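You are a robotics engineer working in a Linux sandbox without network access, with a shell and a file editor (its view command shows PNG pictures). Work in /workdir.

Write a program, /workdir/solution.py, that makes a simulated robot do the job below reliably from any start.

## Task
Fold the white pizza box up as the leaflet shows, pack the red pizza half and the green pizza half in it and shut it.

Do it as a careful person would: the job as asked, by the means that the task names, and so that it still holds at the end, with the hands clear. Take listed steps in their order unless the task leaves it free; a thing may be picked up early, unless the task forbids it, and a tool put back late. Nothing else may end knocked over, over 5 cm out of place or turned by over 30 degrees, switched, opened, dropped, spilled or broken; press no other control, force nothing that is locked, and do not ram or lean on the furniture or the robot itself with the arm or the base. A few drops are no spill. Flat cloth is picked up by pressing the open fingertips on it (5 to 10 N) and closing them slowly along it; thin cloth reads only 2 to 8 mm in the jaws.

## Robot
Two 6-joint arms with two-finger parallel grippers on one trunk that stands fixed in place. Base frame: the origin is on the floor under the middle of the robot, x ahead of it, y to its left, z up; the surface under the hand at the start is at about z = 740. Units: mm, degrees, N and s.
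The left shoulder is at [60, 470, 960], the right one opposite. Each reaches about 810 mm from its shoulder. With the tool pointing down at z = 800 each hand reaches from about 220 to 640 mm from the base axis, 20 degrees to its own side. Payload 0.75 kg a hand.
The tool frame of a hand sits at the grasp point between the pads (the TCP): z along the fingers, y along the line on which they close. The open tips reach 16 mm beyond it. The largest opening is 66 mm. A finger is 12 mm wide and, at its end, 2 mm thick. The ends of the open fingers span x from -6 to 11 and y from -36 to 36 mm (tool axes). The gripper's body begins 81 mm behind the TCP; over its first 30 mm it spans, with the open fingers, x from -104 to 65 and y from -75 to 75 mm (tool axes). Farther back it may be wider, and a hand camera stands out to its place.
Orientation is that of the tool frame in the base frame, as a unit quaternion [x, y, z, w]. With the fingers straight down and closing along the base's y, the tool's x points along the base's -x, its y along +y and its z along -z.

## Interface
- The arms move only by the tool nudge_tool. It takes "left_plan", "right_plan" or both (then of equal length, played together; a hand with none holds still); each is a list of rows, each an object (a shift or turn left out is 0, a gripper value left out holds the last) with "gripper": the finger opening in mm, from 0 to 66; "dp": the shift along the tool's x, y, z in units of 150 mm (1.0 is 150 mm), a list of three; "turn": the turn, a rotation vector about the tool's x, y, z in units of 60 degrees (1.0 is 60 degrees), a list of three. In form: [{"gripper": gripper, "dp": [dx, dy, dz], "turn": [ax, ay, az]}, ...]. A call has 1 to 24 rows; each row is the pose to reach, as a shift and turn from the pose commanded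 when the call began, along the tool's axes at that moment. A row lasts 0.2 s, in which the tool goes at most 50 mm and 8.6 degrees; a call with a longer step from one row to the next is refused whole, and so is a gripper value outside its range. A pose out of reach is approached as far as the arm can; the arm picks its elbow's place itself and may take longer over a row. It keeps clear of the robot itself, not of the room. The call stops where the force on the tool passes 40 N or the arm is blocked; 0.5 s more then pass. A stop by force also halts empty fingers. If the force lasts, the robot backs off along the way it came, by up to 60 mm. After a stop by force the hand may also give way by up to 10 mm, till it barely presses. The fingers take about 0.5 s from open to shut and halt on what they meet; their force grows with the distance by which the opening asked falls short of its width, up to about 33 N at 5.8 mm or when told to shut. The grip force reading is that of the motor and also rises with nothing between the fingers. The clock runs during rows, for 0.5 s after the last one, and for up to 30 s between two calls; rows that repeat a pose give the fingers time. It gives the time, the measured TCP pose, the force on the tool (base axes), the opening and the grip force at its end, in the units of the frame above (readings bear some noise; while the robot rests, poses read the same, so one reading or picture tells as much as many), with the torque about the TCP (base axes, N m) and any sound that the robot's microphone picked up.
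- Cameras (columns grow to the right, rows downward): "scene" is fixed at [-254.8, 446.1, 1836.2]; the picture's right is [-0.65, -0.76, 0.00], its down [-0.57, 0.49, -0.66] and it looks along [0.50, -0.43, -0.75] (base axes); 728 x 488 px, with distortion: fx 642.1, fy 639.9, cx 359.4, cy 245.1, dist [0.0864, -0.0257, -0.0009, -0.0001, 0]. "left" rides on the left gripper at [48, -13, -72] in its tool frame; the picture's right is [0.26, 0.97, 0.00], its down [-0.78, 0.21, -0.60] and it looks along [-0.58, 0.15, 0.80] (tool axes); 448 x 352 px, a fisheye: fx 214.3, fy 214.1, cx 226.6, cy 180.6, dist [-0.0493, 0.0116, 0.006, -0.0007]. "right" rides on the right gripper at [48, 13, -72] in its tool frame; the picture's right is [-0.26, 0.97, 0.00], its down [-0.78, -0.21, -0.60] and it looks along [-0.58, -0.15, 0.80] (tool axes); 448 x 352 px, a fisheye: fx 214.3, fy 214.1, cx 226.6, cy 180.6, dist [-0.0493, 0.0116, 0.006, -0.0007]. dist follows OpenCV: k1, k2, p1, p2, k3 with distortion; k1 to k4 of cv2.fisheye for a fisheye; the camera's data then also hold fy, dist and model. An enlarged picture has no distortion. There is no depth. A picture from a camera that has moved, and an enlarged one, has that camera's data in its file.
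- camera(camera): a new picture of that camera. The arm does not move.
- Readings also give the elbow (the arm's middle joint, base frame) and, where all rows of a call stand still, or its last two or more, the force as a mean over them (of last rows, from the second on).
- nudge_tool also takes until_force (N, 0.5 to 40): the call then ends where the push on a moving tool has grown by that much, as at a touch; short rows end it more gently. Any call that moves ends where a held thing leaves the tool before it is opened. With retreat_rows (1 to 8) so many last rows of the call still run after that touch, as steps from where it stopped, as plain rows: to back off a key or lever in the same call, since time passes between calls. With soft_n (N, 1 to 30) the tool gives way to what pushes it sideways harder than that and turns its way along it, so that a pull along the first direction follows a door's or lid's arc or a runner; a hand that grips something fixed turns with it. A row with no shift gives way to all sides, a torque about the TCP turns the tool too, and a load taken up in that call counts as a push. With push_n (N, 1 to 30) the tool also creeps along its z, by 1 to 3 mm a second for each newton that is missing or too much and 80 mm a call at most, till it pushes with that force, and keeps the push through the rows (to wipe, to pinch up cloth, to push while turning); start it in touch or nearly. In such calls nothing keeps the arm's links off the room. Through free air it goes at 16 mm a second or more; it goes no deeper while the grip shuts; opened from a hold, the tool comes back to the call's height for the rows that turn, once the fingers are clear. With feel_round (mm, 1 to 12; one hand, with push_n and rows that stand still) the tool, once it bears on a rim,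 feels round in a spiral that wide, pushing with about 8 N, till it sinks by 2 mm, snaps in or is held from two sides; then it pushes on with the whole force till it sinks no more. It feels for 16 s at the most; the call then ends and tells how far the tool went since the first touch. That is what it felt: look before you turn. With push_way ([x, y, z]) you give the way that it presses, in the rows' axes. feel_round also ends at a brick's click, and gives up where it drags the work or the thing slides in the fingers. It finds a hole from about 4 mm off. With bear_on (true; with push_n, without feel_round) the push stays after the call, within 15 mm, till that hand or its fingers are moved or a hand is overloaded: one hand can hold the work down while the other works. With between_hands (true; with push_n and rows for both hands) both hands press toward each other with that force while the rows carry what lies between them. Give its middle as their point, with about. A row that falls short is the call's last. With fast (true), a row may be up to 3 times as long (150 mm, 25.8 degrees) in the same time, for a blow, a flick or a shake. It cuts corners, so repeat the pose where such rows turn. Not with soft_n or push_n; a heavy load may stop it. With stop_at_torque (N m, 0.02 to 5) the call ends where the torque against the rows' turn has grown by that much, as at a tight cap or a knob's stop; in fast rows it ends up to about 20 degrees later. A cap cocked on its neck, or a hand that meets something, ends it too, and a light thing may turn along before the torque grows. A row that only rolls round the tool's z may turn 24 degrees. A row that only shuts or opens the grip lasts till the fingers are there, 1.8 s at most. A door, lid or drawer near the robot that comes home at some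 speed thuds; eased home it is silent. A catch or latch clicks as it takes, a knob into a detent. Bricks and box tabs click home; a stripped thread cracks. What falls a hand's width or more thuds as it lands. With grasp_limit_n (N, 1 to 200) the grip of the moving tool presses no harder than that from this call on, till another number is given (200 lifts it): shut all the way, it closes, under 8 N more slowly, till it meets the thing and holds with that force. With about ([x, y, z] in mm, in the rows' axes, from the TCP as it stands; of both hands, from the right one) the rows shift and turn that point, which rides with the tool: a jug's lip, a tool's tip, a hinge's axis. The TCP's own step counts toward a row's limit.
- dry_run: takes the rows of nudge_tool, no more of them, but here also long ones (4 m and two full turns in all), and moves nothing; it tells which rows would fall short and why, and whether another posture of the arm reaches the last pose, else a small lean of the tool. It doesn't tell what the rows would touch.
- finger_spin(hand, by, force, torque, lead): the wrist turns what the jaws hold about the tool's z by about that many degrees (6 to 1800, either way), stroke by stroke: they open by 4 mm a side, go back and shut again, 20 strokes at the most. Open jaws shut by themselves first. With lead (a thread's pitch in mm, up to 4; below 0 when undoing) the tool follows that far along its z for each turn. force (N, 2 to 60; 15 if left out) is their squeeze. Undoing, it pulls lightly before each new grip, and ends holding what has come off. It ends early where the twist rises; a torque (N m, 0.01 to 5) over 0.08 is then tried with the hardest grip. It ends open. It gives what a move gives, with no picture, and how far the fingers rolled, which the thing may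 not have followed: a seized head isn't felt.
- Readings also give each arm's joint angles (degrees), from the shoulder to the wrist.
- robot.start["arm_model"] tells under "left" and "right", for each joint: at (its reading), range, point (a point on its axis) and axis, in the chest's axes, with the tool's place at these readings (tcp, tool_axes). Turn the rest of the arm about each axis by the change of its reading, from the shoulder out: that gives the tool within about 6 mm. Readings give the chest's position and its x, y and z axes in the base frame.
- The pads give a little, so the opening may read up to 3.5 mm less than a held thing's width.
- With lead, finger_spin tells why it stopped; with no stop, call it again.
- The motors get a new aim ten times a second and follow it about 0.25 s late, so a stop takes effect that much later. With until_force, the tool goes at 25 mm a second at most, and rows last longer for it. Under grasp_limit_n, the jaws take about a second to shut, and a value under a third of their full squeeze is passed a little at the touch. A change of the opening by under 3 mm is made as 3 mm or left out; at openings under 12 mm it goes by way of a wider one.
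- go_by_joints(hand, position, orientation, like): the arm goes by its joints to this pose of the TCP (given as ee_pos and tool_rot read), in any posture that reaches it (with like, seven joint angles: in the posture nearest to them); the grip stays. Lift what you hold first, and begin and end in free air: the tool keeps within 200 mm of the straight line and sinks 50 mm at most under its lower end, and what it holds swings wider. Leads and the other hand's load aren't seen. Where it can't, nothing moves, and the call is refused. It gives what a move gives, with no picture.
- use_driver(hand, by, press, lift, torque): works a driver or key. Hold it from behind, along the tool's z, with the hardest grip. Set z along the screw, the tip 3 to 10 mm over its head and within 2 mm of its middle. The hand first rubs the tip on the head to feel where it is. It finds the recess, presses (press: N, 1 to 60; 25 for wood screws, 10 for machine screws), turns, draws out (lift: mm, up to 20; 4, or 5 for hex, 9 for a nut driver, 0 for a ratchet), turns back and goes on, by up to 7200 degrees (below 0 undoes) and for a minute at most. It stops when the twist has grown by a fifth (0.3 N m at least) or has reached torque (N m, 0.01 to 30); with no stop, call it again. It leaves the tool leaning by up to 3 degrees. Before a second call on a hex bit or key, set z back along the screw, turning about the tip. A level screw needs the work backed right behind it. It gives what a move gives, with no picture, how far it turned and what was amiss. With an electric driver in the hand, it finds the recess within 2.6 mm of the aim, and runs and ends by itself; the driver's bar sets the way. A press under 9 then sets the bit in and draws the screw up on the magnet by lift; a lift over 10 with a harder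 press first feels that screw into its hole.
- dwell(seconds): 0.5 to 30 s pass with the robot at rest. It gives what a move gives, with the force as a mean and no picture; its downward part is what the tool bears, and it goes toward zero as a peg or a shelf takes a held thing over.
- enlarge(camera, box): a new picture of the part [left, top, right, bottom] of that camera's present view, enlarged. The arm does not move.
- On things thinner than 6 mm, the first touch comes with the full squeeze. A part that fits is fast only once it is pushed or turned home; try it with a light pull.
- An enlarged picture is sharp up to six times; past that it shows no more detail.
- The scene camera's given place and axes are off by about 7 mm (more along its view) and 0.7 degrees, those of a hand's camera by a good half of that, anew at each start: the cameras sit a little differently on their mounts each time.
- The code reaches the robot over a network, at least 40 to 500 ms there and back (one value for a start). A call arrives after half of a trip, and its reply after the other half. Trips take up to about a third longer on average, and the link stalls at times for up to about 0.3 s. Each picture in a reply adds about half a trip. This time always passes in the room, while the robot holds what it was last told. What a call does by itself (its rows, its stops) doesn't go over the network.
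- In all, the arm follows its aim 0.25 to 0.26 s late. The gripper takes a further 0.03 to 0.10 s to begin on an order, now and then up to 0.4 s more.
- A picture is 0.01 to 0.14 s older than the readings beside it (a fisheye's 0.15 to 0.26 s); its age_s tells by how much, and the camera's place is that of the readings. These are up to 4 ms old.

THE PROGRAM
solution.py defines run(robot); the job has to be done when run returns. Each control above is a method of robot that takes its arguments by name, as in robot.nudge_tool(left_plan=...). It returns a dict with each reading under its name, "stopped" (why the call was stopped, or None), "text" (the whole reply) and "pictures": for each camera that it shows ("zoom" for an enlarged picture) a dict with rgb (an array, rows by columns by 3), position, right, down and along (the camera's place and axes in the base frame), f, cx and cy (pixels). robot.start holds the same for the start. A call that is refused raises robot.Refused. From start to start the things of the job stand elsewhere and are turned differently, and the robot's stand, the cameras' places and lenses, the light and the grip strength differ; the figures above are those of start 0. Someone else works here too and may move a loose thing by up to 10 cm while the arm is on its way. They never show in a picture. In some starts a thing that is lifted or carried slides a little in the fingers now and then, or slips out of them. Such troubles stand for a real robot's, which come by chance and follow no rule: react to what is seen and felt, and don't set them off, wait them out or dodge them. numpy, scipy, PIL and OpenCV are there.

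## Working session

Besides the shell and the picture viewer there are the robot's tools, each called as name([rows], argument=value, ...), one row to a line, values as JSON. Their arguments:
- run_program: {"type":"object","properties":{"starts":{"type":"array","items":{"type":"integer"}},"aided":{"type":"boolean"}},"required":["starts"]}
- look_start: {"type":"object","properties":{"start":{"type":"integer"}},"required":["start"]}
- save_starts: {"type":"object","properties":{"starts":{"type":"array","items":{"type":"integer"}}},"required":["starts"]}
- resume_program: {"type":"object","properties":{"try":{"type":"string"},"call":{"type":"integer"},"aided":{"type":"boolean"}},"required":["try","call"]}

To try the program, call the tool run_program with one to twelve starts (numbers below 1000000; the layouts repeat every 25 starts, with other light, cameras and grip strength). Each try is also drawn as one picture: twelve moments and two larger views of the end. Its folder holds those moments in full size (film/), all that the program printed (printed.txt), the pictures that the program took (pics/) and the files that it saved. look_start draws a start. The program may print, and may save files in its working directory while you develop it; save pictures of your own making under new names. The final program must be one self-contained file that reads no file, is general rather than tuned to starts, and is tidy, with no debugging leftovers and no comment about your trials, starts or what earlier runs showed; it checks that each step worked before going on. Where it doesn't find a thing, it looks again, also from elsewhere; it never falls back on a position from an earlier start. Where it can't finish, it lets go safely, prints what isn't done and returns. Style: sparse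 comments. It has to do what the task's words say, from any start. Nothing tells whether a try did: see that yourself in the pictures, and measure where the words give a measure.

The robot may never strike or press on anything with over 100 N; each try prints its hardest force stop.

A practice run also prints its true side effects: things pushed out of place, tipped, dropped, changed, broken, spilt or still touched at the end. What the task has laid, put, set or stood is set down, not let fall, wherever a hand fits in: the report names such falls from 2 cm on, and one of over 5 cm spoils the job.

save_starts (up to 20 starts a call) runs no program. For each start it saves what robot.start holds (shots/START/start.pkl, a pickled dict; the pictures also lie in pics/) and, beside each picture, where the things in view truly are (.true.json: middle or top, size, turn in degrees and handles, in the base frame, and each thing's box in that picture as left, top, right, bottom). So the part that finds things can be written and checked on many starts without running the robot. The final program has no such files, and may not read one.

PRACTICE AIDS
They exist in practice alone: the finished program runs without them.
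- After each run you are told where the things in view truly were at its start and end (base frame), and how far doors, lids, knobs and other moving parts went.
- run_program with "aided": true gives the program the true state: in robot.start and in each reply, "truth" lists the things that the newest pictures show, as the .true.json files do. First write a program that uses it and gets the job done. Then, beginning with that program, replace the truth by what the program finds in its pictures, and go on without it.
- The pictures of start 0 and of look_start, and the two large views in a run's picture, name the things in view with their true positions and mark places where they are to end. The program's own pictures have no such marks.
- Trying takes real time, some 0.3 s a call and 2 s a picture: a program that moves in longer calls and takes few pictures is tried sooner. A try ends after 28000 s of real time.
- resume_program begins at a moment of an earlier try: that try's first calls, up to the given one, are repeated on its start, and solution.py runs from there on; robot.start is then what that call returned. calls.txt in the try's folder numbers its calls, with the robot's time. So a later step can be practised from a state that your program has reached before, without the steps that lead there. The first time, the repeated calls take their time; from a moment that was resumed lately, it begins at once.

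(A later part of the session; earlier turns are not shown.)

```bash
cd /workdir && wc -l dev/*.py && cat dev/head.py dev/model.py dev/arm.py
```

```text
   250 dev/arm.py
    79 dev/cal.py
    50 dev/dbg.py
   130 dev/eyes.py
   104 dev/find.py
   172 dev/hands.py
   100 dev/head.py
   290 dev/job.py
   111 dev/lab.py
    85 dev/model.py
   122 dev/pack.py
    67 dev/pizza.py
    13 dev/plot.py
   266 dev/vision.py
   388 dev/work.py
  2227 total
"""Folds the pizza box as its leaflet shows, packs both pizza halves in it and shuts it."""
import re
from collections import Counter
from contextlib import suppress
from copy import copy
from functools import partial
from itertools import product

import cv2
import numpy as np
from scipy.ndimage import map_coordinates
from scipy.optimize import least_squares
from scipy.spatial.transform import Rotation

HANDS = ('left', 'right')
TABLE = 740.0
UP = np.array([0.0, 0.0, 1.0])


class Retry(Exception):
    """A step has to be broken off and begun anew after another look."""


class Failed(Exception):
    """The job can't be finished."""


# ---------------------------------------------------------------- geometry
def unit(v):
    v = np.asarray(v, float)
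    return v / np.linalg.norm(v, axis=-1, keepdims=True)


def rot(v):
    angle = np.sqrt(v[0] ** 2 + v[1] ** 2 + v[2] ** 2)
    if angle < 1e-12:
        return np.eye(3)
    x, y, z = v[0] / angle, v[1] / angle, v[2] / angle
    K = np.array([[0, -z, y], [z, 0, -x], [-y, x, 0]])
    return np.eye(3) + np.sin(angle) * K + (1 - np.cos(angle)) * K @ K


def rotvec(R):
    return Rotation.from_matrix(R).as_rotvec()


def pose(p, R):
    T = np.eye(4)
    T[:3, :3], T[:3, 3] = R, p
    return T


def inv(T):
    return pose(-T[:3, :3].T @ T[:3, 3], T[:3, :3].T)


def apply(T, points):
    return np.asarray(points, float) @ T[:3, :3].T + T[:3, 3]


def small(x):
    """The pose of a shift in mm and a rotation vector in degrees."""
    return pose(x[:3], rot(np.radians(x[3:6])))


def gap(A, B):
    """Shift (mm) and turn (degrees) from A to B, in the outer axes."""
    return np.r_[B[:3, 3] - A[:3, 3], np.degrees(rotvec(B[:3, :3] @ A[:3, :3].T))]


def shifted(T, by):
    return pose(T[:3, 3] + by, T[:3, :3])


def blend(A, B, t):
    return pose(A[:3, 3] + (B[:3, 3] - A[:3, 3]) * t, A[:3, :3] @ rot(rotvec(A[:3, :3].T @ B[:3, :3]) * t))


def planar(x, y, yaw):
    return pose([x, y, TABLE], rot(UP * np.radians(yaw)))


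def heading(T):
    return np.degrees(np.arctan2(T[1, 0], T[0, 0]))


def frame(z, y):
    z = unit(z)
    y = unit(np.asarray(y, float) - z * np.dot(y, z))
    return np.column_stack([np.cross(y, z), y, z])


def sind(a):
    return np.sin(np.radians(a))


def cosd(a):
    return np.cos(np.radians(a))


# ---------------------------------------------------------------- the box
# Box frame: origin on the table under the middle of the base, +Y to the front wall, +X to the left side.
CARD = 3.0


def mirrored(points):
    return [(-x, y) for x, y in points[::-1]]


def whole(half):
    return half + mirrored(half)


def blank_panels():
    """Name -> (parent, point on the crease, way from the crease into the panel, outline when flat)."""
    panels = {
        'base': (None, (0, 0), (0, 0), whole([(76.5, -69), (76.5, 69)])),
        'front': ('base', (0, 69), (0, 1), whole([(76.5, 69), (77.8, 75), (77.8, 114)])),
        'top': ('front', (0, 114), (0, 1), whole([(73.5, 114), (73.5, 121)])),
        'inner': ('top', (0, 121), (0, 1), whole([(73.5, 121), (70.6, 164.3), (59, 164.3), (57, 167.3),
                                                  (26, 167.3), (24, 164.3)])),
        'back': ('base', (0, -69), (0, -1), whole([(76.5, -114), (76.5, -69)])),
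        'lid': ('back', (0, -114), (0, -1), whole([(72.5, -242), (72.5, -114)])),
        'flap': ('lid', (0, -242), (0, -1), whole([(55.7, -278.7), (67, -242)])),
    }
    pairs = {
        'side': ('base', (76.5, 0), (1, 0), [(76.5, -66), (121.2, -66), (121.2, 66), (76.5, 66)]),
        'fear': ('side', (0, 66), (0, 1), [(79.6, 66), (119.5, 66), (119.5, 105), (109.5, 125), (79.6, 125)]),
        'bear': ('side', (0, -66), (0, -1), [(79.6, -117.6), (109.5, -117.6), (119.5, -98), (119.5, -66), (79.6, -66)]),
        'wing': ('lid', (72.2, 0), (1, 0), [(72.2, -235.3), (108.9, -221), (108.9, -160.6), (101.5, -146.5),
                                            (93.5, -134.5), (86.5, -126.5), (79, -122), (72.2, -120.8)]),
    }
    for name, (parent, (x, y), (u, v), outline) in pairs.items():
        paired = parent == 'side'
        panels[name + 'L'] = (parent + 'L' * paired, (x, y), (u, v), outline)
        panels[name + 'R'] = (parent + 'R' * paired, (-x, y), (-u, v), mirrored(outline))
    return panels


PANELS = blank_panels()
NAMES = list(PANELS)
HINGES = NAMES[1:]
SLOTS = [[(x, 61), (x, 65.6), (x + 36, 65.6), (x + 36, 61)] for x in (-59.5, 23.5)]


def panel_poses(angles):
    """Each panel's map from the flat blank's middle plane to the box frame."""
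    poses = {'base': pose([0, 0, CARD / 2], np.eye(3))}
    for name in HINGES:
        parent, (x, y), (u, v), _ = PANELS[name]
        R = rot(np.array([v, -u, 0.0]) * np.radians(angles.get(name, 0.0)))
        poses[name] = poses[parent] @ pose(np.array([x, y, 0.0]) - R @ [x, y, 0.0], R)
    return poses


def within(outline, xy):
    inside = np.zeros(len(xy), bool)
    for (x0, y0), (x1, y1) in zip(outline, outline[1:] + outline[:1]):
        if y0 != y1:
            inside ^= ((y0 > xy[:, 1]) != (y1 > xy[:, 1])) & (xy[:, 0] < x0 + (xy[:, 1] - y0) * (x1 - x0) / (y1 - y0))
    return inside


def edge_samples(spacing=4.0):
    """Points along all outlines: panel, place, outward normal and whether the edge is a crease."""
    rows = []
    for k, name in enumerate(NAMES):
        for outline in [PANELS[name][3]] + (SLOTS if name == 'base' else []):
            for a, b in zip(outline, outline[1:] + outline[:1]):
                a, b = np.array(a, float), np.array(b, float)
                n = int(round(np.linalg.norm(b - a) / spacing))
                out = unit([b[1] - a[1], a[0] - b[0]])
                rows += [(k, *(a + (b - a) * (i + .5) / n), *out) for i in range(n)]
    rows = np.array(rows)
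    beyond = rows[:, 1:3] + .8 * rows[:, 3:5]
    crease = np.any([within(PANELS[n][3], beyond) & (rows[:, 0] != k) for k, n in enumerate(NAMES)], axis=0)
    flat = np.zeros((len(rows), 1))
    return rows[:, 0].astype(int), np.hstack([rows[:, 1:3], flat]), np.hstack([rows[:, 3:5], flat]), crease


EDGE_PANEL, EDGE_AT, EDGE_OUT, EDGE_CREASE = edge_samples()
FLAT = np.stack(np.meshgrid(np.arange(-120, 121, 4.0), np.arange(-278, 168, 4.0), [0]), -1).reshape(-1, 3)
FACES = {name: FLAT[within(PANELS[name][3], FLAT[:, :2])] for name in NAMES}
OUTLINES = [np.vstack([np.linspace([*a, 0], [*b, 0], 8, endpoint=False) for a, b in zip(o, o[1:] + o[:1])])
            for *_, o in PANELS.values()]


# ---------------------------------------------------------------- the arms
TIP = np.array([3.4, 0.0, 16.5])                        # middle of the shut fingertips, tool axes
FRICTION = np.array([.29, .58, .36, .13, .10, .27])     # degrees by which each joint trails its aim
SAG = np.array([0, .135, .135, 0, 0, 0])                # degrees per N m of the arm's own weight
GIVE = np.array([.55, .27, .25, .6, .25, 3.0])          # degrees per N m of a load


def block(x, y, z):
    return np.array([(a, b, c) for a in x for b in y for c in z], float)


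def hand_parts(width, side):
    """Convex hulls that cover the gripper, in tool axes."""
    finger = np.vstack([block((-1.6, 8.4), (0, 2.5), [16.5]), block((-25, 19), (5.5, 25), [-40]),
                        block((-27, 30), (7, 26), (-48, -60)), block((-20, 20), (7, 26), [-78])])
    finger[:, 1] += width / 2
    return [finger, finger * [1, -1, 1], block((-22, 22), (-75, 75), (-76, -106)),
            block((38, 66), (-13 * side - 14, -13 * side + 14), (-71, -95)), block((-36, 32), (-24, 24), (-100, -215)),
            np.vstack([block((-62, -100), (-23, 23), [-100]), block((-30, -114), (-23, 23), (-118, -142))])]


class Arm:
    """An arm's kinematics, with what has been learned of its joint offsets and its camera's mount."""

    def __init__(self, hand, start):
        model = start['arm_model'][hand]
        self.hand, self.side = hand, 1 if hand == 'left' else -1
        self.used = [k for k, axis in enumerate(model['axis']) if np.any(axis)]
        chest = pose(start['chest position'], np.array(start['chest axes']).T)
        self.zero = np.array(model['at'])[self.used]
        self.limits = np.array(model['range'])[self.used]
        self.points = apply(chest, np.array(model['point'])[self.used])
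        self.axes = unit(np.array(model['axis'])[self.used] @ chest[:3, :3].T)
        self.tool = chest @ pose(model['tcp'], Rotation.from_matrix(np.array(model['tool_axes']).T).as_matrix())
        self.offsets, self.base, self.mount, self.bias = np.zeros(6), np.zeros(3), np.zeros(6), np.zeros(6)
        self.update(start)
        self.aim, self.goal, self.push = self.read, self.read, np.zeros(3)

    def update(self, reply):
        self.read = pose(reply[self.hand + '_ee_pos'], Rotation.from_quat(reply[self.hand + '_tool_rot']).as_matrix())
        self.q = np.array(reply[self.hand + '_joint angles'])[self.used]
        self.width = reply[self.hand + '_width']
        self.force = np.array(reply[self.hand + '_force'])
        self.torque = np.array(reply[self.hand + '_torque'])

    def forward(self, q):
        """The tool's pose, each joint's axis and a point on it."""
        R, p = np.eye(3), np.zeros(3)
        axes, points = [], []
        for angle, axis, point in zip(np.radians(q - self.zero), self.axes, self.points):
            axes.append(R @ axis)
            points.append(R @ point + p)
            R = R @ rot(axis * angle)
            p = points[-1] - R @ point
        return pose(p, R) @ self.tool, np.array(axes), np.array(points)

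    def jacobian(self, q):
        T, axes, points = self.forward(q)
        return T, np.vstack([np.cross(axes, T[:3, 3] - points).T * np.pi / 180, axes.T])

    def solve(self, target, q):
        """Joint angles for a pose, found from q on, and how far they miss it."""
        weight = np.array([1, 1, 1, 4, 4, 4.0])
        for _ in range(40):
            T, J = self.jacobian(q)
            miss, J = gap(T, target) * weight, J * weight[:, None]
            step = np.linalg.solve(J.T @ J + .02 * np.eye(6), J.T @ miss)
            if abs(step).max() < .01:
                break
            q = np.clip(q + step * min(1, 12 / abs(step).max()), *self.limits.T)
        return q, np.linalg.norm(miss)

    def joints_for(self, target, q):
        """The joint readings at which the tool truly is at the target."""
        q, miss = self.solve(shifted(target, -self.base), q + self.offsets)
        return q - self.offsets, miss

    def spans(self, target):
        """Whether the arm's length and the shoulder's range let the wrist get to where this pose needs it."""
        x, y, z = apply(target, [0, 0, -200]) - self.points[1]
        return np.linalg.norm([x, y, z]) < 596 and np.hypot(np.hypot(x, y) - 301, min(z - 53, 0)) < 298

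    def follows(self, poses, bend=12):
        """Whether the arm can pass through the poses with its wrist bent at least so far."""
        q = posture(self, poses[0])
        for target in poses:
            q, miss = self.joints_for(target, q)
            if miss > 1 or q[4] < bend:
                return False
        return True

    def error(self, q):
        """The map from where the tool is read to where it is."""
        return shifted(self.forward(q + self.offsets)[0], self.base) @ inv(self.forward(q)[0])

    def sag(self, q):
        T, axes, points = self.forward(q)
        loads = [(8, 1, .4 * points[1] + .6 * points[2]), (7, 2, .45 * points[2] + .55 * points[4]),
                 (8, 5, apply(T, [-10, 0, -120]))]
        torque = [sum(w * axes[j] @ np.cross(at - points[j], UP) for w, k, at in loads if k >= j) for j in range(6)]
        return SAG * torque / 1000 + self.bias

    def strain(self, q, push):
        """How far the joints' aims must lie ahead for the fingertips to push with that force."""
        T, axes, points = self.forward(q)
        return GIVE * (np.cross(axes, apply(T, TIP) - points) @ push) / 1000

    @property
    def true(self):
        return self.error(self.q) @ self.read

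    @property
    def tip(self):
        return apply(self.true, TIP)

    def parts(self, q=None, width=None):
        """Convex hulls that cover the gripper and the links, in the base frame."""
        T, _, points = self.forward((self.q if q is None else q) + self.offsets)
        hulls = [apply(T, part) for part in hand_parts(self.width if width is None else width, self.side)]
        cube = block((-1, 1), (-1, 1), (-1, 1))
        for a, b, radius in ((1, 2, 42), (2, 4, 32)):
            hulls.append(np.vstack([points[a] + radius * cube, points[b] + radius * cube]))
        return [hull + self.base for hull in hulls]


def tool_at(point, R, finger=0.0):
    """The tool's pose that puts a fingertip (so far along the tool's y from the middle) at a point."""
    return pose(point - R @ (TIP + [0, finger, 0]), R)


class Robot:
    """Moves the hands to true poses, making up for the joints' offsets, sag and friction."""

    def __init__(self, robot):
        self.robot = robot
        self.arms = {hand: Arm(hand, robot.start) for hand in HANDS}
        self.left, self.right = self.arms.values()
        self.heard, self.carrying, self.astray = '', False, True

    def call(self, name, **arguments):
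        try:
            reply = self.last = getattr(self.robot, name)(**arguments)
        except self.robot.Refused as reason:
            raise Retry(f'{name} was refused: {reason}') from None
        if 'left_ee_pos' in reply:
            for arm in self.arms.values():
                arm.update(reply)
        self.heard += str(reply.get('heard', ''))
        return reply

    def other(self, arm):
        return self.right if arm is self.left else self.left

    def swing(self, arm, target):
        """A long way through free air; it also makes the commanded pose known again."""
        q, _ = arm.joints_for(target, posture(arm, target))
        aim = arm.forward(q + arm.sag(q))[0]
        self.call('go_by_joints', hand=arm.hand, position=aim[:3, 3].tolist(), like=np.insert(q, 2, 0).tolist(),
                  orientation=Rotation.from_matrix(aim[:3, :3]).as_quat().tolist())
        arm.aim, arm.goal = aim, target

    def aims(self, arm, rows):
        """Poses to command so that the tool passes through the given ones with the given pushes."""
        q = arm.solve(arm.read, arm.q)[0]
        last = q + arm.strain(q, arm.push)
        way = np.clip((arm.solve(arm.aim, q)[0] - last - arm.sag(q)) / FRICTION, -1, 1)
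        aims = []
        for target, push in rows:
            q, miss = arm.joints_for(target, q)
            if miss > 3 or q[4] < 4:
                raise Retry(f'the {arm.hand} hand does not reach {target[:3, 3].round()}')
            ahead = q + arm.strain(q, push)
            way, last = np.clip(way + (ahead - last) / .07, -1, 1), ahead
            aims.append(arm.forward(ahead + arm.sag(q) + FRICTION * way)[0])
        return aims

    def move(self, paths, grip=None, step=30.0, rest=0, **options):
        """Takes each arm of paths through its poses, or pairs of pose and push on the fingertips."""
        paths = {arm: [p if isinstance(p, tuple) else (p, np.zeros(3)) for p in (path if isinstance(path, list) else [path])]
                 for arm, path in paths.items()}
        rows = {arm: [(arm.goal, arm.push)] for arm in paths}
        for k in range(max(map(len, paths.values()))):
            legs = {arm: (*rows[arm][-1], *path[min(k, len(path) - 1)]) for arm, path in paths.items()}
            gaps = np.array([np.r_[gap(A, B), b - a] for A, a, B, b in legs.values()])
            count = int((np.linalg.norm(gaps.reshape(-1, 3, 3), axis=2) / [step, 5.5, 4]).max()) + 1
            for arm, (A, a, B, b) in legs.items():
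                rows[arm] += [(blend(A, B, t), a + (b - a) * t) for t in np.arange(1, count + 1) / count]
        self.play({arm: rows[arm][1:] + rows[arm][-1:] * rest for arm in paths}, grip or {}, options)

    def play(self, rows, grip, options):
        """Commands the rows, in as many calls as it takes."""
        steps, last = [], {arm: arm.aim for arm in rows}
        for k, aims in enumerate(zip(*(self.aims(arm, path) for arm, path in rows.items()))):
            gaps = np.reshape([gap(A, B) for A, B in zip(last.values(), aims)], (-1, 2, 3))
            count = int((np.linalg.norm(gaps, axis=2) / [48, 8.2]).max()) + 1
            steps += [(k, {arm: blend(last[arm], B, (n + 1) / count) for arm, B in zip(rows, aims)}) for n in range(count)]
            last = steps[-1][1]
        for first in range(0, len(steps), 24):
            batch, plans = steps[first:first + 24], {}
            for arm in rows:
                moves = [inv(arm.aim) @ aims[arm] for _, aims in batch]
                plan = [{'dp': (D[:3, 3] / 150).tolist(), 'turn': (np.degrees(rotvec(D[:3, :3])) / 60).tolist()} for D in moves]
                if arm in grip:
                    plan[0]['gripper'] = float(grip[arm])
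                plans[arm.hand + '_plan'] = plan
            reply = self.call('nudge_tool', **plans, **options)
            stopped, short = reply['stopped'], re.search(r'(\w+) hand out of reach.*?row (\d+).*', reply['text'])
            if stopped:
                self.take_stock()
                if self.carrying or 'held thing' not in stopped:
                    raise Retry(stopped)
                # Card that gives way between the fingers reads as a lost hold: take up the pushes again and go on.
                k = batch[min(len(batch), max([1, *map(int, re.findall(r'row (\d+)', stopped))])) - 1][0]
                return self.play({arm: [path[max(k - 1, 0)]] * 3 + path[k:] for arm, path in rows.items()}, grip, options)
            k, aims = batch[min(int(short[2]), len(batch)) - 1 if short else -1]
            for arm in rows:
                arm.aim, (arm.goal, arm.push) = aims[arm], rows[arm][k]
            if short:
                self.astray = True
                raise Retry(short[0])

    def take_stock(self):
        """Takes the hands to be commanded to where they are, as they are after a stop."""
        self.astray = True
        for arm in self.arms.values():
            arm.aim, arm.goal, arm.push = arm.forward(arm.q + arm.sag(arm.q))[0], arm.true, np.zeros(3)

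    def reach(self, paths, grip=None, within=1.2, **options):
        """A move through free air that is corrected till the fingertips are where they should be."""
        for _ in range(4):
            before = {arm: arm.q for arm in paths}
            self.move(paths, grip, **options)
            for arm in paths:
                q = arm.solve(arm.read, arm.q)[0]
                wanted = arm.joints_for(arm.goal, q)[0]
                gain = np.where(abs(q - before[arm]) > .15, .5, .35) * [1, 1, 1, .5, 1, .5]
                arm.bias = np.clip(arm.bias + gain * np.clip(wanted - q, -.4, .4), -1.5, 1.5)
            paths, grip = {arm: arm.goal for arm in paths if np.linalg.norm(arm.tip - apply(arm.goal, TIP)) > within}, None
            if not paths:
                break


def posture(arm, target):
    """A first guess of the joint angles for a pose, with the elbow up and the wrist bent downward."""
    wrist = apply(target, [0, 0, -200]) - arm.points[1]
    q = np.array([-arm.side * np.degrees(np.arctan2(wrist[1], wrist[0])), 20, 100, 0, 50, 0])
    guesses = [arm.solve(target, q + [0, 0, 0, 0, 0, roll]) for roll in (0, -100, 100)]
    return min(guesses, key=lambda g: g[1] + 5 * (g[0][4] < 0) + abs(g[0][5]) / 100)[0]
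```

```bash
cd /workdir && cat dev/hands.py dev/job.py
```

```text
# ---------------------------------------------------------------- handling card
def facing(box, lean, x):
    """Tool axes with the fingers leaning by these angles toward the box's X and Y, and the tool's x along about x."""
    z = unit([np.tan(np.radians(lean[0])), np.tan(np.radians(lean[1])), -1])
    return box.pose[:3, :3] @ frame(z, np.cross(z, [*x, 0]))


def tip_at(point, R, finger=0.0):
    """The tool's pose with the lowest corner of the shut tips, or of one finger's inner face, at a point."""
    corners = block((-1.4, 8.2), [finger] if finger else (-2, 2), [16.5]) @ R.T
    weights = np.exp(-corners[:, 2] * 2)
    low = weights @ corners / weights.sum()
    return pose(point - [low[0], low[1], corners[:, 2].min()], R)


class Crease:
    """A place on a crease: where its panel's outer face lies at each angle."""

    def __init__(self, box, name, along=0.0):
        parent, (x, y), (u, v), _ = PANELS[name]
        T, self.name = box.panels()[parent], name
        self.origin = apply(T, [x if u else along, y if v else along, 0])
        self.flat, self.inside = T[:3, :3] @ [u, v, 0], T[:3, 2]

    def out(self, angle):
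        return cosd(angle) * self.flat + sind(angle) * self.inside

    def at(self, angle, radius, off=0.0):
        return self.origin + radius * self.out(angle) - (CARD / 2 + off) * self.out(angle + 90)

    def outer(self, R, width):
        """Where along the tool's y the finger is that stands farther out on the flat panel."""
        return np.sign(R[:, 1] @ self.flat) * width / 2


class Hands(Eyes):
    """The ways in which the two hands work on card."""

    holder = None

    def pin(self, worker, start, width, spot, lean, force=20.0, height=CARD):
        """Pins the box down with one hand's shut fingertips and brings the other hand to its start."""
        holder = self.bot.other(worker)
        T = tip_at(self.at(*spot, height), facing(self.box, lean, (0, -holder.side)))
        self.hover({holder: T, worker: start}, {holder: 0, worker: width})
        self.confirm(holder, worker)
        self.bot.reach({holder: shifted(T, 10 * UP)})
        self.holder = holder, T, force
        self.bot.move({holder: [T, (T, -force * UP)]}, step=5)
        self.bot.reach({worker: start}, rest=1)
        self.confirm(worker)

    def release(self):
        arm, T, _ = self.holder
        self.holder = None
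        self.bot.move({arm: [T, shifted(T, 12 * UP)]}, step=8)

    def work(self, arm, path, **options):
        """A move of one hand while the other pins the box and takes up half of the push."""
        path = [p if isinstance(p, tuple) else (p, np.zeros(3)) for p in path]
        holder, T, force = self.holder
        self.bot.move({arm: path, holder: [(T, -.5 * push * [1, 1, 0] - force * UP) for _, push in path]}, **options)

    def scoop(self, arm, crease, length, R, push=16.0, upto=31):
        """Lifts a flat panel's edge by friction till its crease keeps a bend. Tells whether the finger kept the edge."""
        out, finger, edge = crease.flat, crease.outer(R, arm.width), crease.at(0, length)

        def beside(x, z):
            return tip_at(edge + x * out + z * UP, R, finger)

        def where():
            return (apply(arm.true, TIP + [0, finger, 0]) - edge) @ np.c_[out, UP]

        self.bot.reach({arm: beside(4, 12)}, within=2)
        self.work(arm, [beside(4, 0), (beside(4, 0), -6 * UP), (beside(-2, 0), -7 * out - 7 * UP),
                        (beside(-1, 0), -push * out - 7 * UP)], step=5)
        before, risen = where(), 0
        path = [(beside(-1, 0), -push * out - UP)]
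        for angle in range(4, 65, 4):
            path.append((beside(length * (cosd(angle) - 1) - 1, length * sind(angle)), -push * out + 2 * UP))
            if angle < 24 or angle % 8:
                continue
            self.work(arm, path, step=2)
            path, (x, z) = [], where()
            if before[0] - x - length + np.sqrt(max(length ** 2 - z ** 2, 0)) > 7:
                break
            risen = np.degrees(np.arcsin(min(1, (z - before[1]) / length)))
            if risen > upto:
                break
        self.work(arm, [beside(0, z), beside(10, z)])
        return risen > upto - 7

    def turn_up(self, arm, crease, length, R, start, upto, width):
        """Gets behind a panel's raised edge, turns it over its crease and holds it there till the fold has set."""
        out = crease.flat

        def behind(angle, opening):
            depth = np.interp(angle, (35, 65), (min(10, length * sind(start)), 10))
            point = crease.at(angle, length) - depth * crease.out(max(angle, 80))
            push = 4 * crease.out(angle + 90) - max(0, 16 - angle / 4.5) * crease.out(angle)
            return tip_at(point, R, crease.outer(R, opening)), push

        outside, touch = (tip_at(crease.at(0, r), R, crease.outer(R, 66)) for r in (length + 5, length * cosd(start)))
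        self.bot.reach({arm: shifted(outside, 8 * UP)}, within=2)
        if start < 45:
            self.work(arm, [outside, (outside, -5 * UP), (touch, -8 * out - 5 * UP), (touch, -14 * out - 3 * UP)], step=5)
        self.work(arm, [behind(a, 66) for a in np.linspace(min(start + 5, 60), 70, 9)], step=4)
        # The opening narrows about the standing tool, so that the working finger never backs off.
        self.work(arm, [(arm.goal, arm.push)], grip={arm: width}, rest=2)
        reached = np.degrees(np.arctan2(length * sind(70) - 10, length * cosd(70) - 33 + width / 2))
        self.work(arm, [behind(a, width) for a in np.linspace(reached + 8, upto, 9)], step=6)
        T, push = behind(upto, width)
        for extra in range(2, 21, 2):
            if gap(arm.true, T)[:3] @ crease.out(upto + 90) < 1 or arm.force[2] > 26:
                break
            self.work(arm, [(T, push + extra * crease.out(upto + 90))], rest=6)
        self.bot.call('dwell', seconds=5)
        away = shifted(T, (upto < 120) * 25 * out)
        self.work(arm, [away, shifted(away, 10 * UP), shifted(away, 50 * UP)])

    def fold_panel(self, arm, name, along, length, R, upto, width, spot, lean, force):
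        """Folds a panel up off the table while the other hand pins its neighbour at a spot."""
        crease, start = Crease(self.box, name, along), self.box.angles[name]
        self.pin(arm, tip_at(crease.at(0, length + 5) + 15 * UP, R, crease.outer(R, 66)), 66, spot, lean, force)
        if start < 10:
            if not any(self.scoop(arm, crease, length, R) for _ in range(3)):
                return
            start = 14
        self.turn_up(arm, Crease(self.box, name, along + 10 * arm.side * (name != 'flap')), length, R, start, upto, width)

    def drag(self, target):
        """Drags the flat blank by the friction of both hands' fingertips."""
        paths = {}
        for arm, y in ((self.left, 90), (self.right, -190)):
            nearest = min(apply(T, [0, y, 0])[0] for T in (self.box.pose, target))
            points = [apply(blend(self.box.pose, target, t), (np.clip(305 - nearest, 0, 60), y, CARD)) for t in np.linspace(0, 1, 5)]
            for lean in (20, 12, 4, 30):
                poses = [tip_at(point, tilted((5, -lean * arm.side), (arm.side, 0, 0))) for point in points]
                if arm.follows(poses, 22):
                    break
            push = 4 * unit(points[-1] - points[0]) - 10 * UP
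            paths[arm] = [poses[0], (poses[0], -10 * UP)] + [(T, push) for T in poses]
        self.hover({arm: path[0] for arm, path in paths.items()}, dict.fromkeys(paths, 0))
        self.confirm(self.left, self.right)
        self.bot.reach({arm: shifted(path[0], 10 * UP) for arm, path in paths.items()})
        self.bot.move(paths, step=8, rest=1)
        for _ in range(3):
            lags = {arm: (apply(arm.goal, TIP) - arm.tip) * [1, 1, 0] for arm in paths}
            if max(map(np.linalg.norm, lags.values())) < 2:
                break
            self.bot.move({arm: (arm.goal, arm.push + np.clip(.6 * lag, -3, 3)) for arm, lag in lags.items()}, rest=1)
        self.bot.move({arm: [(arm.goal, -10 * UP), arm.goal, shifted(arm.goal, 15 * UP)] for arm in paths}, step=8)

    def carry(self, target):
        """Takes the box by a standing wall and slides it to a new place."""
        arm = self.left
        if self.box.angles['inner'] > 75:
            T = tool_at(self.at(0, 65.5, 22), facing(self.box, (5, -2), (-1, 0)))
        else:
            angle = self.box.angles['sideL']
            T = tool_at(Crease(self.box, 'sideL').at(angle, 28, -1.5), facing(self.box, (angle - 90, -15), (0, 1)))
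        self.hover({arm: T}, {arm: 30})
        self.bot.reach({arm: shifted(T, 45 * UP)}, rest=1)
        self.confirm(arm)
        self.bot.reach({arm: T})
        self.bot.move({arm: T}, {arm: 0}, rest=4)
        try:
            self.bot.reach({arm: target @ inv(self.box.pose) @ T}, step=10)
        finally:
            self.bot.move({arm: arm.goal}, {arm: 30}, rest=3)


# ---------------------------------------------------------------- the job
LOCKED = dict.fromkeys(('front', 'top', 'inner', 'sideL', 'sideR', 'fearL', 'fearR'), 90.0)


class Job(Packing):
    def __init__(self, robot):
        super().__init__(robot)
        self.tries = Counter()

    def overfold(self, name, angle):
        """Card keeps about 0.6 of a fold, so it is folded far past its aim, and a little farther if that fell short."""
        return angle + 4 * (self.box.angles[name] > .52 * angle)

    def fold_side(self, name, fully):
        sign, upto = 1 if name == 'sideL' else -1, self.overfold(name, 158) if fully else 134
        self.fold_panel(self.left, name, 0, 44.7, facing(self.box, (-5 * sign, -22), (0, 1)), upto, 24,
                        (max(-42 * sign, 288 - self.box.pose[0, 3]), -7), (4 * sign, 31), 21)

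    def fold_ear(self, name):
        box, sign = self.box, 1 if name[-1] == 'L' else -1
        arm = self.left if name[0] == 'f' else self.right
        crease, end, start = Crease(box, name, 88 * sign), arm.side, min(box.angles[name] - 12, 60)
        angles = np.r_[np.linspace(start, 72, 10), np.linspace(88, self.overfold(name, 150), 7)]
        poses = []
        for a in angles:
            lean = sign * np.interp(a, (45, 90, 150), (-4, 0, 18)), -end * np.interp(a, (0, 90, 150), (4, 22, 25))
            R = facing(box, lean, (0, end))
            finger = (15 if a < 80 else 6) * np.sign(R[:, 1] @ box.pose[:3, 0] * sign)
            poses.append(tool_at(crease.at(a, 45 + 3 * end, 1 + 4 * abs(sind(a))), R, finger))
        self.pin(arm, shifted(poses[0], 42 * UP), 30, (0, -92 if end > 0 else 55), (0, 30 * end))
        self.bot.reach({arm: poses[0]})
        path = [(T, 3 * crease.out(a + 90)) for a, T in zip(angles, poses)]
        self.work(arm, path[:10], step=8)
        self.work(arm, path[10:], grip={arm: 12}, step=8)
        self.bot.call('dwell', seconds=5)
        away = shifted(poses[-3], 25 * crease.out(angles[-3]))
        self.work(arm, [poses[-3], away, shifted(away, 50 * UP)])

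    def on_inner(self, front, roll, lean=20, width=66, force=4.0, radius=28):
        """The rear fingertip on the inner wall, when that has been rolled so far over the front wall."""
        top = min(.72 * roll, 95)
        crease = Crease(self.box.copy(front=front, top=top), 'inner')
        R = facing(self.box, (8, -lean), (-1, 0))
        return tool_at(crease.at(roll - top, radius), R, -width / 2), force * crease.out(roll - top + 90)

    def roll_front(self):
        """Raises the front wall and rolls the inner wall over it, till both stand between the open fingers."""
        box, arm = self.box, self.left
        crease, flat = Crease(box, 'front'), box.angles['front'] + box.angles['top'] + box.angles['inner'] < 12
        R, steep = facing(box, (8, -33), (-1, 0)), facing(box, (12, -5), (-1, 0))
        under = [tip_at(crease.at(0, r) + 2 * UP, R) for r in (105, 90)]
        start = tip_at(crease.at(0, 99) + 15 * UP, steep, 33) if flat else shifted(under[0], 28 * UP)
        self.pin(arm, start, 66 * flat, (0, -30), (-10, 33), 18)
        if flat:
            if not any(self.scoop(arm, Crease(box, 'top'), 50.3, steep, 16, 33) for _ in range(3)):
                raise Retry('the edge did not come up')
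            self.bot.move({arm: shifted(under[0], 28 * UP)}, {arm: 0})
        self.bot.reach({arm: under[0]})
        self.work(arm, under[1:] + [self.on_inner(a, 0, 33 - a / 9, 0, 2, 33 - a / 7.5) for a in range(10, 91, 10)], step=8)
        for width in range(11, 67, 11):
            self.work(arm, [self.on_inner(90, 0, 23, width, 3, 21)], grip={arm: width}, step=3)
        self.work(arm, [self.on_inner(90, roll, 23 - roll / 40, radius=np.interp(roll, (45, 120), (21, 33)))
                        for roll in range(15, 121, 15)], step=6)
        for roll, lean, width, radius in ((120, 14, 56, 33), (125, 9, 47, 36), (135, 6, 41, 41)):
            self.work(arm, [self.on_inner(88, roll, lean, width, 1, radius)], grip={arm: width}, step=3, rest=2)

    def catch_front(self):
        """Does the same for a front wall that has sprung back with the inner wall already curled."""
        box, arm = self.box, self.left

        def behind(angle, radius, lean, width):
            return tool_at(Crease(box, 'front').at(angle, radius), facing(box, (8, -lean), (-1, 0)), width / 2)

        start = tool_at(self.at(0, 126, 8), facing(box, (8, -30), (-1, 0)), 33)
        self.pin(arm, shifted(start, 45 * UP), 66, (0, -45), (-10, 33), 18)
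        self.work(arm, [start] + [behind(a, 38, 30, 66) for a in range(20, 91, 10)], step=6)
        for radius, lean, width in ((38, 30, 56), (38, 30, 47), (30, 22, 41), (20, 12, 38)):
            self.work(arm, [behind(89, radius, lean, width)], grip={arm: width}, step=3, rest=2)

    def fold_front(self):
        box, arm = self.box, self.left
        (self.catch_front if box.angles['top'] + box.angles['inner'] > 65 else self.roll_front)()
        self.work(arm, [self.on_inner(88, 148, 4, 36, 1, 45)], grip={arm: 36}, step=3, rest=2)
        # The tabs drag on the base: squeeze low and lift a little till both walls meet, then push them home.
        R = facing(box, (8, -4), (-1, 0))
        try:
            for width, lift in ((27, 0), (0, 3), (0, 6), (0, 9), (0, 12)):
                T = tool_at(self.at(0, 70.5 - (width or arm.width - 3) / 2, 9), R)
                self.work(arm, [(T, lift * UP)], grip={arm: width}, step=3, rest=4)
                if arm.width < 11:
                    break
            T = tool_at(self.at(0, 66, 9), R)
            if 6 < arm.width < 13:
                self.work(arm, [(T, -12 * UP), (T, -25 * UP)], step=3, rest=5)
            self.work(arm, [T], rest=1)
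        finally:
            self.bot.move({arm: arm.goal}, {arm: max(26, arm.width + 8)}, rest=3)
        self.work(arm, [shifted(T, 60 * UP)])

    def press_front(self):
        arm = self.left
        T = tip_at(self.at(0, 62, 48), facing(self.box, (5, 0), (0, 1)))
        self.hover({arm: T}, {arm: 0})
        self.confirm(arm)
        self.bot.reach({arm: shifted(T, 10 * UP)})
        self.bot.move({arm: [T, (T, -24 * UP)]}, step=4, rest=5)
        self.bot.move({arm: T}, step=8)

    def fold_wing(self, name):
        sign = 1 if name == 'wingL' else -1
        self.fold_panel(self.right, name, -182, 36.7, facing(self.box, (-5 * sign, 22), (0, -1)), self.overfold(name, 156), 12,
                        (max(-38 * sign, 294 - self.box.pose[0, 3]), -170), (8 * sign, -27), 20)

    def fold_flap(self):
        """The flap is folded only to a right angle: its spring is what keeps the lid shut."""
        self.fold_panel(self.right, 'flap', 0, 36.7, facing(self.box, (8, 5), (-1, 0)), 98, 66,
                        (0, -128), (0, -33), 18)

    def behind_lid(self, back, lid, radius, finger, force=2.0, lean=33):
        crease = Crease(self.box.copy(back=back), 'lid')
        return tool_at(crease.at(lid, radius, 1), facing(self.box, (5, lean), (-1, 0)), finger), force * crease.out(lid + 90)

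    def raise_back(self):
        box, arm = self.box, self.right
        R, forward = facing(box, (5, 33), (-1, 0)), box.pose[:3, 1]

        def under_flap(angle):
            return tool_at(Crease(box.copy(back=.65 * angle, lid=.35 * angle), 'flap').at(58, 9), R, -33)

        self.pin(arm, shifted(under_flap(0), -30 * forward), 66, (0, -8), (0, -28), 18)
        self.work(arm, [shifted(under_flap(0), -4 * forward)] + [(under_flap(a), 7 * forward + UP) for a in range(0, 41, 4)], step=8)
        low = tool_at(self.at(0, -262, 4), R, -33)
        self.work(arm, [shifted(under_flap(25), -6 * forward), shifted(under_flap(12), -14 * forward), low])
        arc = [self.behind_lid(.65 * a, .35 * a, 112, -33) for a in range(10, 111, 10)]
        self.work(arm, [shifted(low, 36 * forward)] + arc, step=12)
        self.bot.call('dwell', seconds=2)
        self.work(arm, [T for T, _ in arc[:2:-1]], step=20)
        self.work(arm, [shifted(arm.goal, -80 * R[:, 2] - 5 * forward)])

    def cupping(self, lid, force=3.0):
        """The open right hand with one fingertip behind the back wall and the other on the lid."""
        lean = np.interp(lid, (63, 90), (33, 24))
        return self.behind_lid(90, lid, (66 * cosd(lean) - 1.5) / sind(lid), 33, force, lean)

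    def shut(self):
        box, arm, left = self.box, self.right, self.left
        forward = box.pose[:3, 1]
        arc = [(.65 * a, .35 * a, 112) for a in range(40, 91, 10)] + [(75, 28, 85), (88, 32, 55), (90, 40, 55), (90, 50, 55)]
        R = facing(box, (5, -25), (-1, 0))
        T = tip_at(self.at(0, 69, 48), facing(box, (5, -35), (-1, 0)))
        start = shifted(self.behind_lid(*arc[0], 33)[0], -50 * forward)
        self.hover({left: T, arm: start}, {left: 0, arm: 66})
        self.confirm(left, arm)
        self.bot.reach({left: shifted(T, 10 * UP), arm: start}, rest=1)
        self.confirm(left)
        self.holder = left, T, 14
        self.bot.move({left: [T, (T, -14 * UP)]}, step=5)
        self.work(arm, [self.behind_lid(*step, 33, 3) for step in arc] + [self.cupping(57)], step=8)
        self.holder = None
        self.bot.move({left: [T, shifted(T, 4 * UP), tool_at(self.at(0, 95, 62), R)]}, step=8)

        def tucking(lid, flap, below, force):
            return tool_at(Crease(box.copy(back=90, lid=lid), 'flap').at(flap, 36.7, 2) - below * UP, R), -force * forward

        self.bot.move({arm: self.cupping(63)}, step=4)
        self.bot.move({left: [tucking(63, flap, -8, (flap - 55) / 10) for flap in (55, 65, 80, 95, 102)]}, step=4)
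        for lid, z in ((68, 56), (73, 52), (78, 50), (83, 50)):
            self.bot.move({left: (tool_at(self.at(0, 58, z), R), -4 * forward), arm: self.cupping(lid, 7)}, step=3, rest=1)
        self.bot.move({left: [shifted(left.goal, 8 * forward + 8 * UP), shifted(left.goal, 35 * forward + 25 * UP)]}, step=8)
        self.bot.move({arm: self.cupping(90, 6)}, step=3, rest=5)
        T = self.cupping(90)[0]
        self.bot.move({arm: [T, shifted(T, 10 * UP - 10 * forward), shifted(T, 60 * UP - 20 * forward)]}, step=6)

    def near_room(self):
        """How far out the box must stand for the hands to work between it and the robot's stand."""
        errors = [0.0]
        for arm, y in ((self.left, 27), (self.right, -30)):
            T = tool_at([272, y, TABLE], tilted((5, -22 * arm.side), (arm.side, 0, 0)))
            rail = apply(T, [0, 0, -90])
            errors.append((rail - apply(inv(arm.error(posture(arm, T))), rail))[0])
        return 367 + max(errors)

    def short(self, name, angle):
        """Whether a crease is not yet folded far enough; a little less will do once it has been folded again."""
        return self.box.angles[name] < angle - 2 * max(0, self.tries[name] - 1)

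    def next_step(self):
        """What is to be done next, how, and between which x and at which y the box has to stand for it."""
        a, x = self.box.angles, self.near_room()
        near, far, anywhere = (x, x + 9), (min(self.board - 150, x), min(self.board - 138, x + 16)), (330, 390)
        if a['inner'] < 75 or a['front'] < 70:
            # A side that is folded all the way bends its ears outward, and those need room before the board.
            if a['sideL'] < 60:
                return 'sideL', partial(self.fold_side, 'sideL', x + 128 < self.board), far, 27
            for end, span in (('R', near), ('L', far)):
                if self.short('side' + end, 87) and max(a['fear' + end], a['bear' + end]) < 45:
                    return 'side' + end, partial(self.fold_side, 'side' + end, True), span, 27
                for name in ('bear' + end, 'fear' + end):
                    if self.short(name, 80):
                        return name, partial(self.fold_ear, name), span, 27
            return 'front', self.fold_front, anywhere, 27
        if self.tries['top'] < (1 if self.locked else 3):
            return 'top', self.press_front, anywhere, 27
        if not self.lid_up():
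            for name, span in (('wingL', np.add(far, (-10, 10))), ('wingR', np.add(near, (-8, 4)))):
                if self.short(name, 88):
                    return name, partial(self.fold_wing, name), span, 98
            return ('flap', self.fold_flap, anywhere, 98) if self.short('flap', 47) else ('back', self.raise_back, anywhere, 98)
        red, green = self.halves['red'], self.halves['green']
        if not self.tries['lid']:
            if not red.packed(self.box):
                return 'red', partial(self.pack, red, 5), (325, 335), 10
            if not green.packed(self.box):
                if apply(inv(self.box.pose), red.pose[:3, 3])[0] < SLOT - 5:
                    return 'aside', partial(self.shift_aside, red), (325, 340), 10
                return 'green', partial(self.pack, green, -37), (325, 340), 10
        if not self.is_shut():
            return 'lid', self.shut, (315, 350), 10

    def lid_up(self):
        return self.box.angles['back'] + self.box.angles['lid'] > 25

    def is_shut(self):
        a = self.box.angles
        return a['back'] + a['lid'] > 174 and min(a['wingL'], a['wingR'], a['flap']) > 60

    def outcome(self, name):
        """The box as a step should leave it, and the creases that the step works on."""
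        if name in ('sideL', 'sideR'):
            ears = 'fear' + name[-1], 'bear' + name[-1]
            return self.box.copy(**{name: 93}, **dict.fromkeys(ears, -38)), (name, *ears)
        if name in ('front', 'top'):
            return self.box.copy(**LOCKED), ('front',)
        if name == 'back':
            return self.box.copy(back=41, lid=4), ('back',)
        if name == 'lid':
            return self.box.copy(back=87, lid=95, flap=84, wingL=90, wingR=90), ('back',)
        if name in HINGES:
            return self.box.copy(**{name: 55 if name == 'flap' else 91}), (name,)
        return self.box, ()

    def do(self):
        while step := self.next_step():
            name, action, (low, high), y = step
            target = planar((low + high) / 2, y, 0)
            off = abs(gap(self.box.pose, target))
            if off[0] > (high - low) / 2 or off[1] > 12 or off[5] > 4:
                move = self.carry if self.box.angles['sideL'] > 60 else self.drag
                self.step('place', partial(move, target), Box(target, self.box.angles), ())
            else:
                self.step(name, action, *self.outcome(name))

    def step(self, name, action, expected, worked):
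        """Does one step and looks at what came of it."""
        self.tries[name] += 1
        if self.tries[name] > (40 if name == 'place' else 6):
            raise Failed(f'the step "{name}" keeps failing')
        try:
            action()
            if self.holder:
                self.release()
            self.doubted = None
        except Retry as reason:
            print(f'{name}: {reason}')
            self.holder = None
        if self.bot.heard.count('click') > 1:
            self.locked = LOCKED
        views = self.look([expected.copy(**self.locked), self.box.copy(**self.locked)], worked)
        if self.lid_up() and not self.tries['lid']:
            self.look_for_halves(views)

    def undone(self):
        packed = [name for name, half in self.halves.items() if self.tries['lid'] or half.packed(self.box)]
        parts = {'folding the box': self.lid_up(), 'clicking the tabs home': self.locked, 'packing the red half': 'red' in packed,
                 'packing the green half': 'green' in packed, 'shutting the box': self.is_shut()}
        return [part for part, done in parts.items() if not done]


def run(robot):
    job = Job(robot)
    try:
        job.survey()
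        job.do()
    except Failed as reason:
        print(f'Giving up: {reason}.')
        with suppress(Failed):
            job.withdraw(job.lookout(330, -20, 260))
    print(f'Not done: {", ".join(job.undone())}.' if job.undone() else 'The box is folded, packed and shut.')
```

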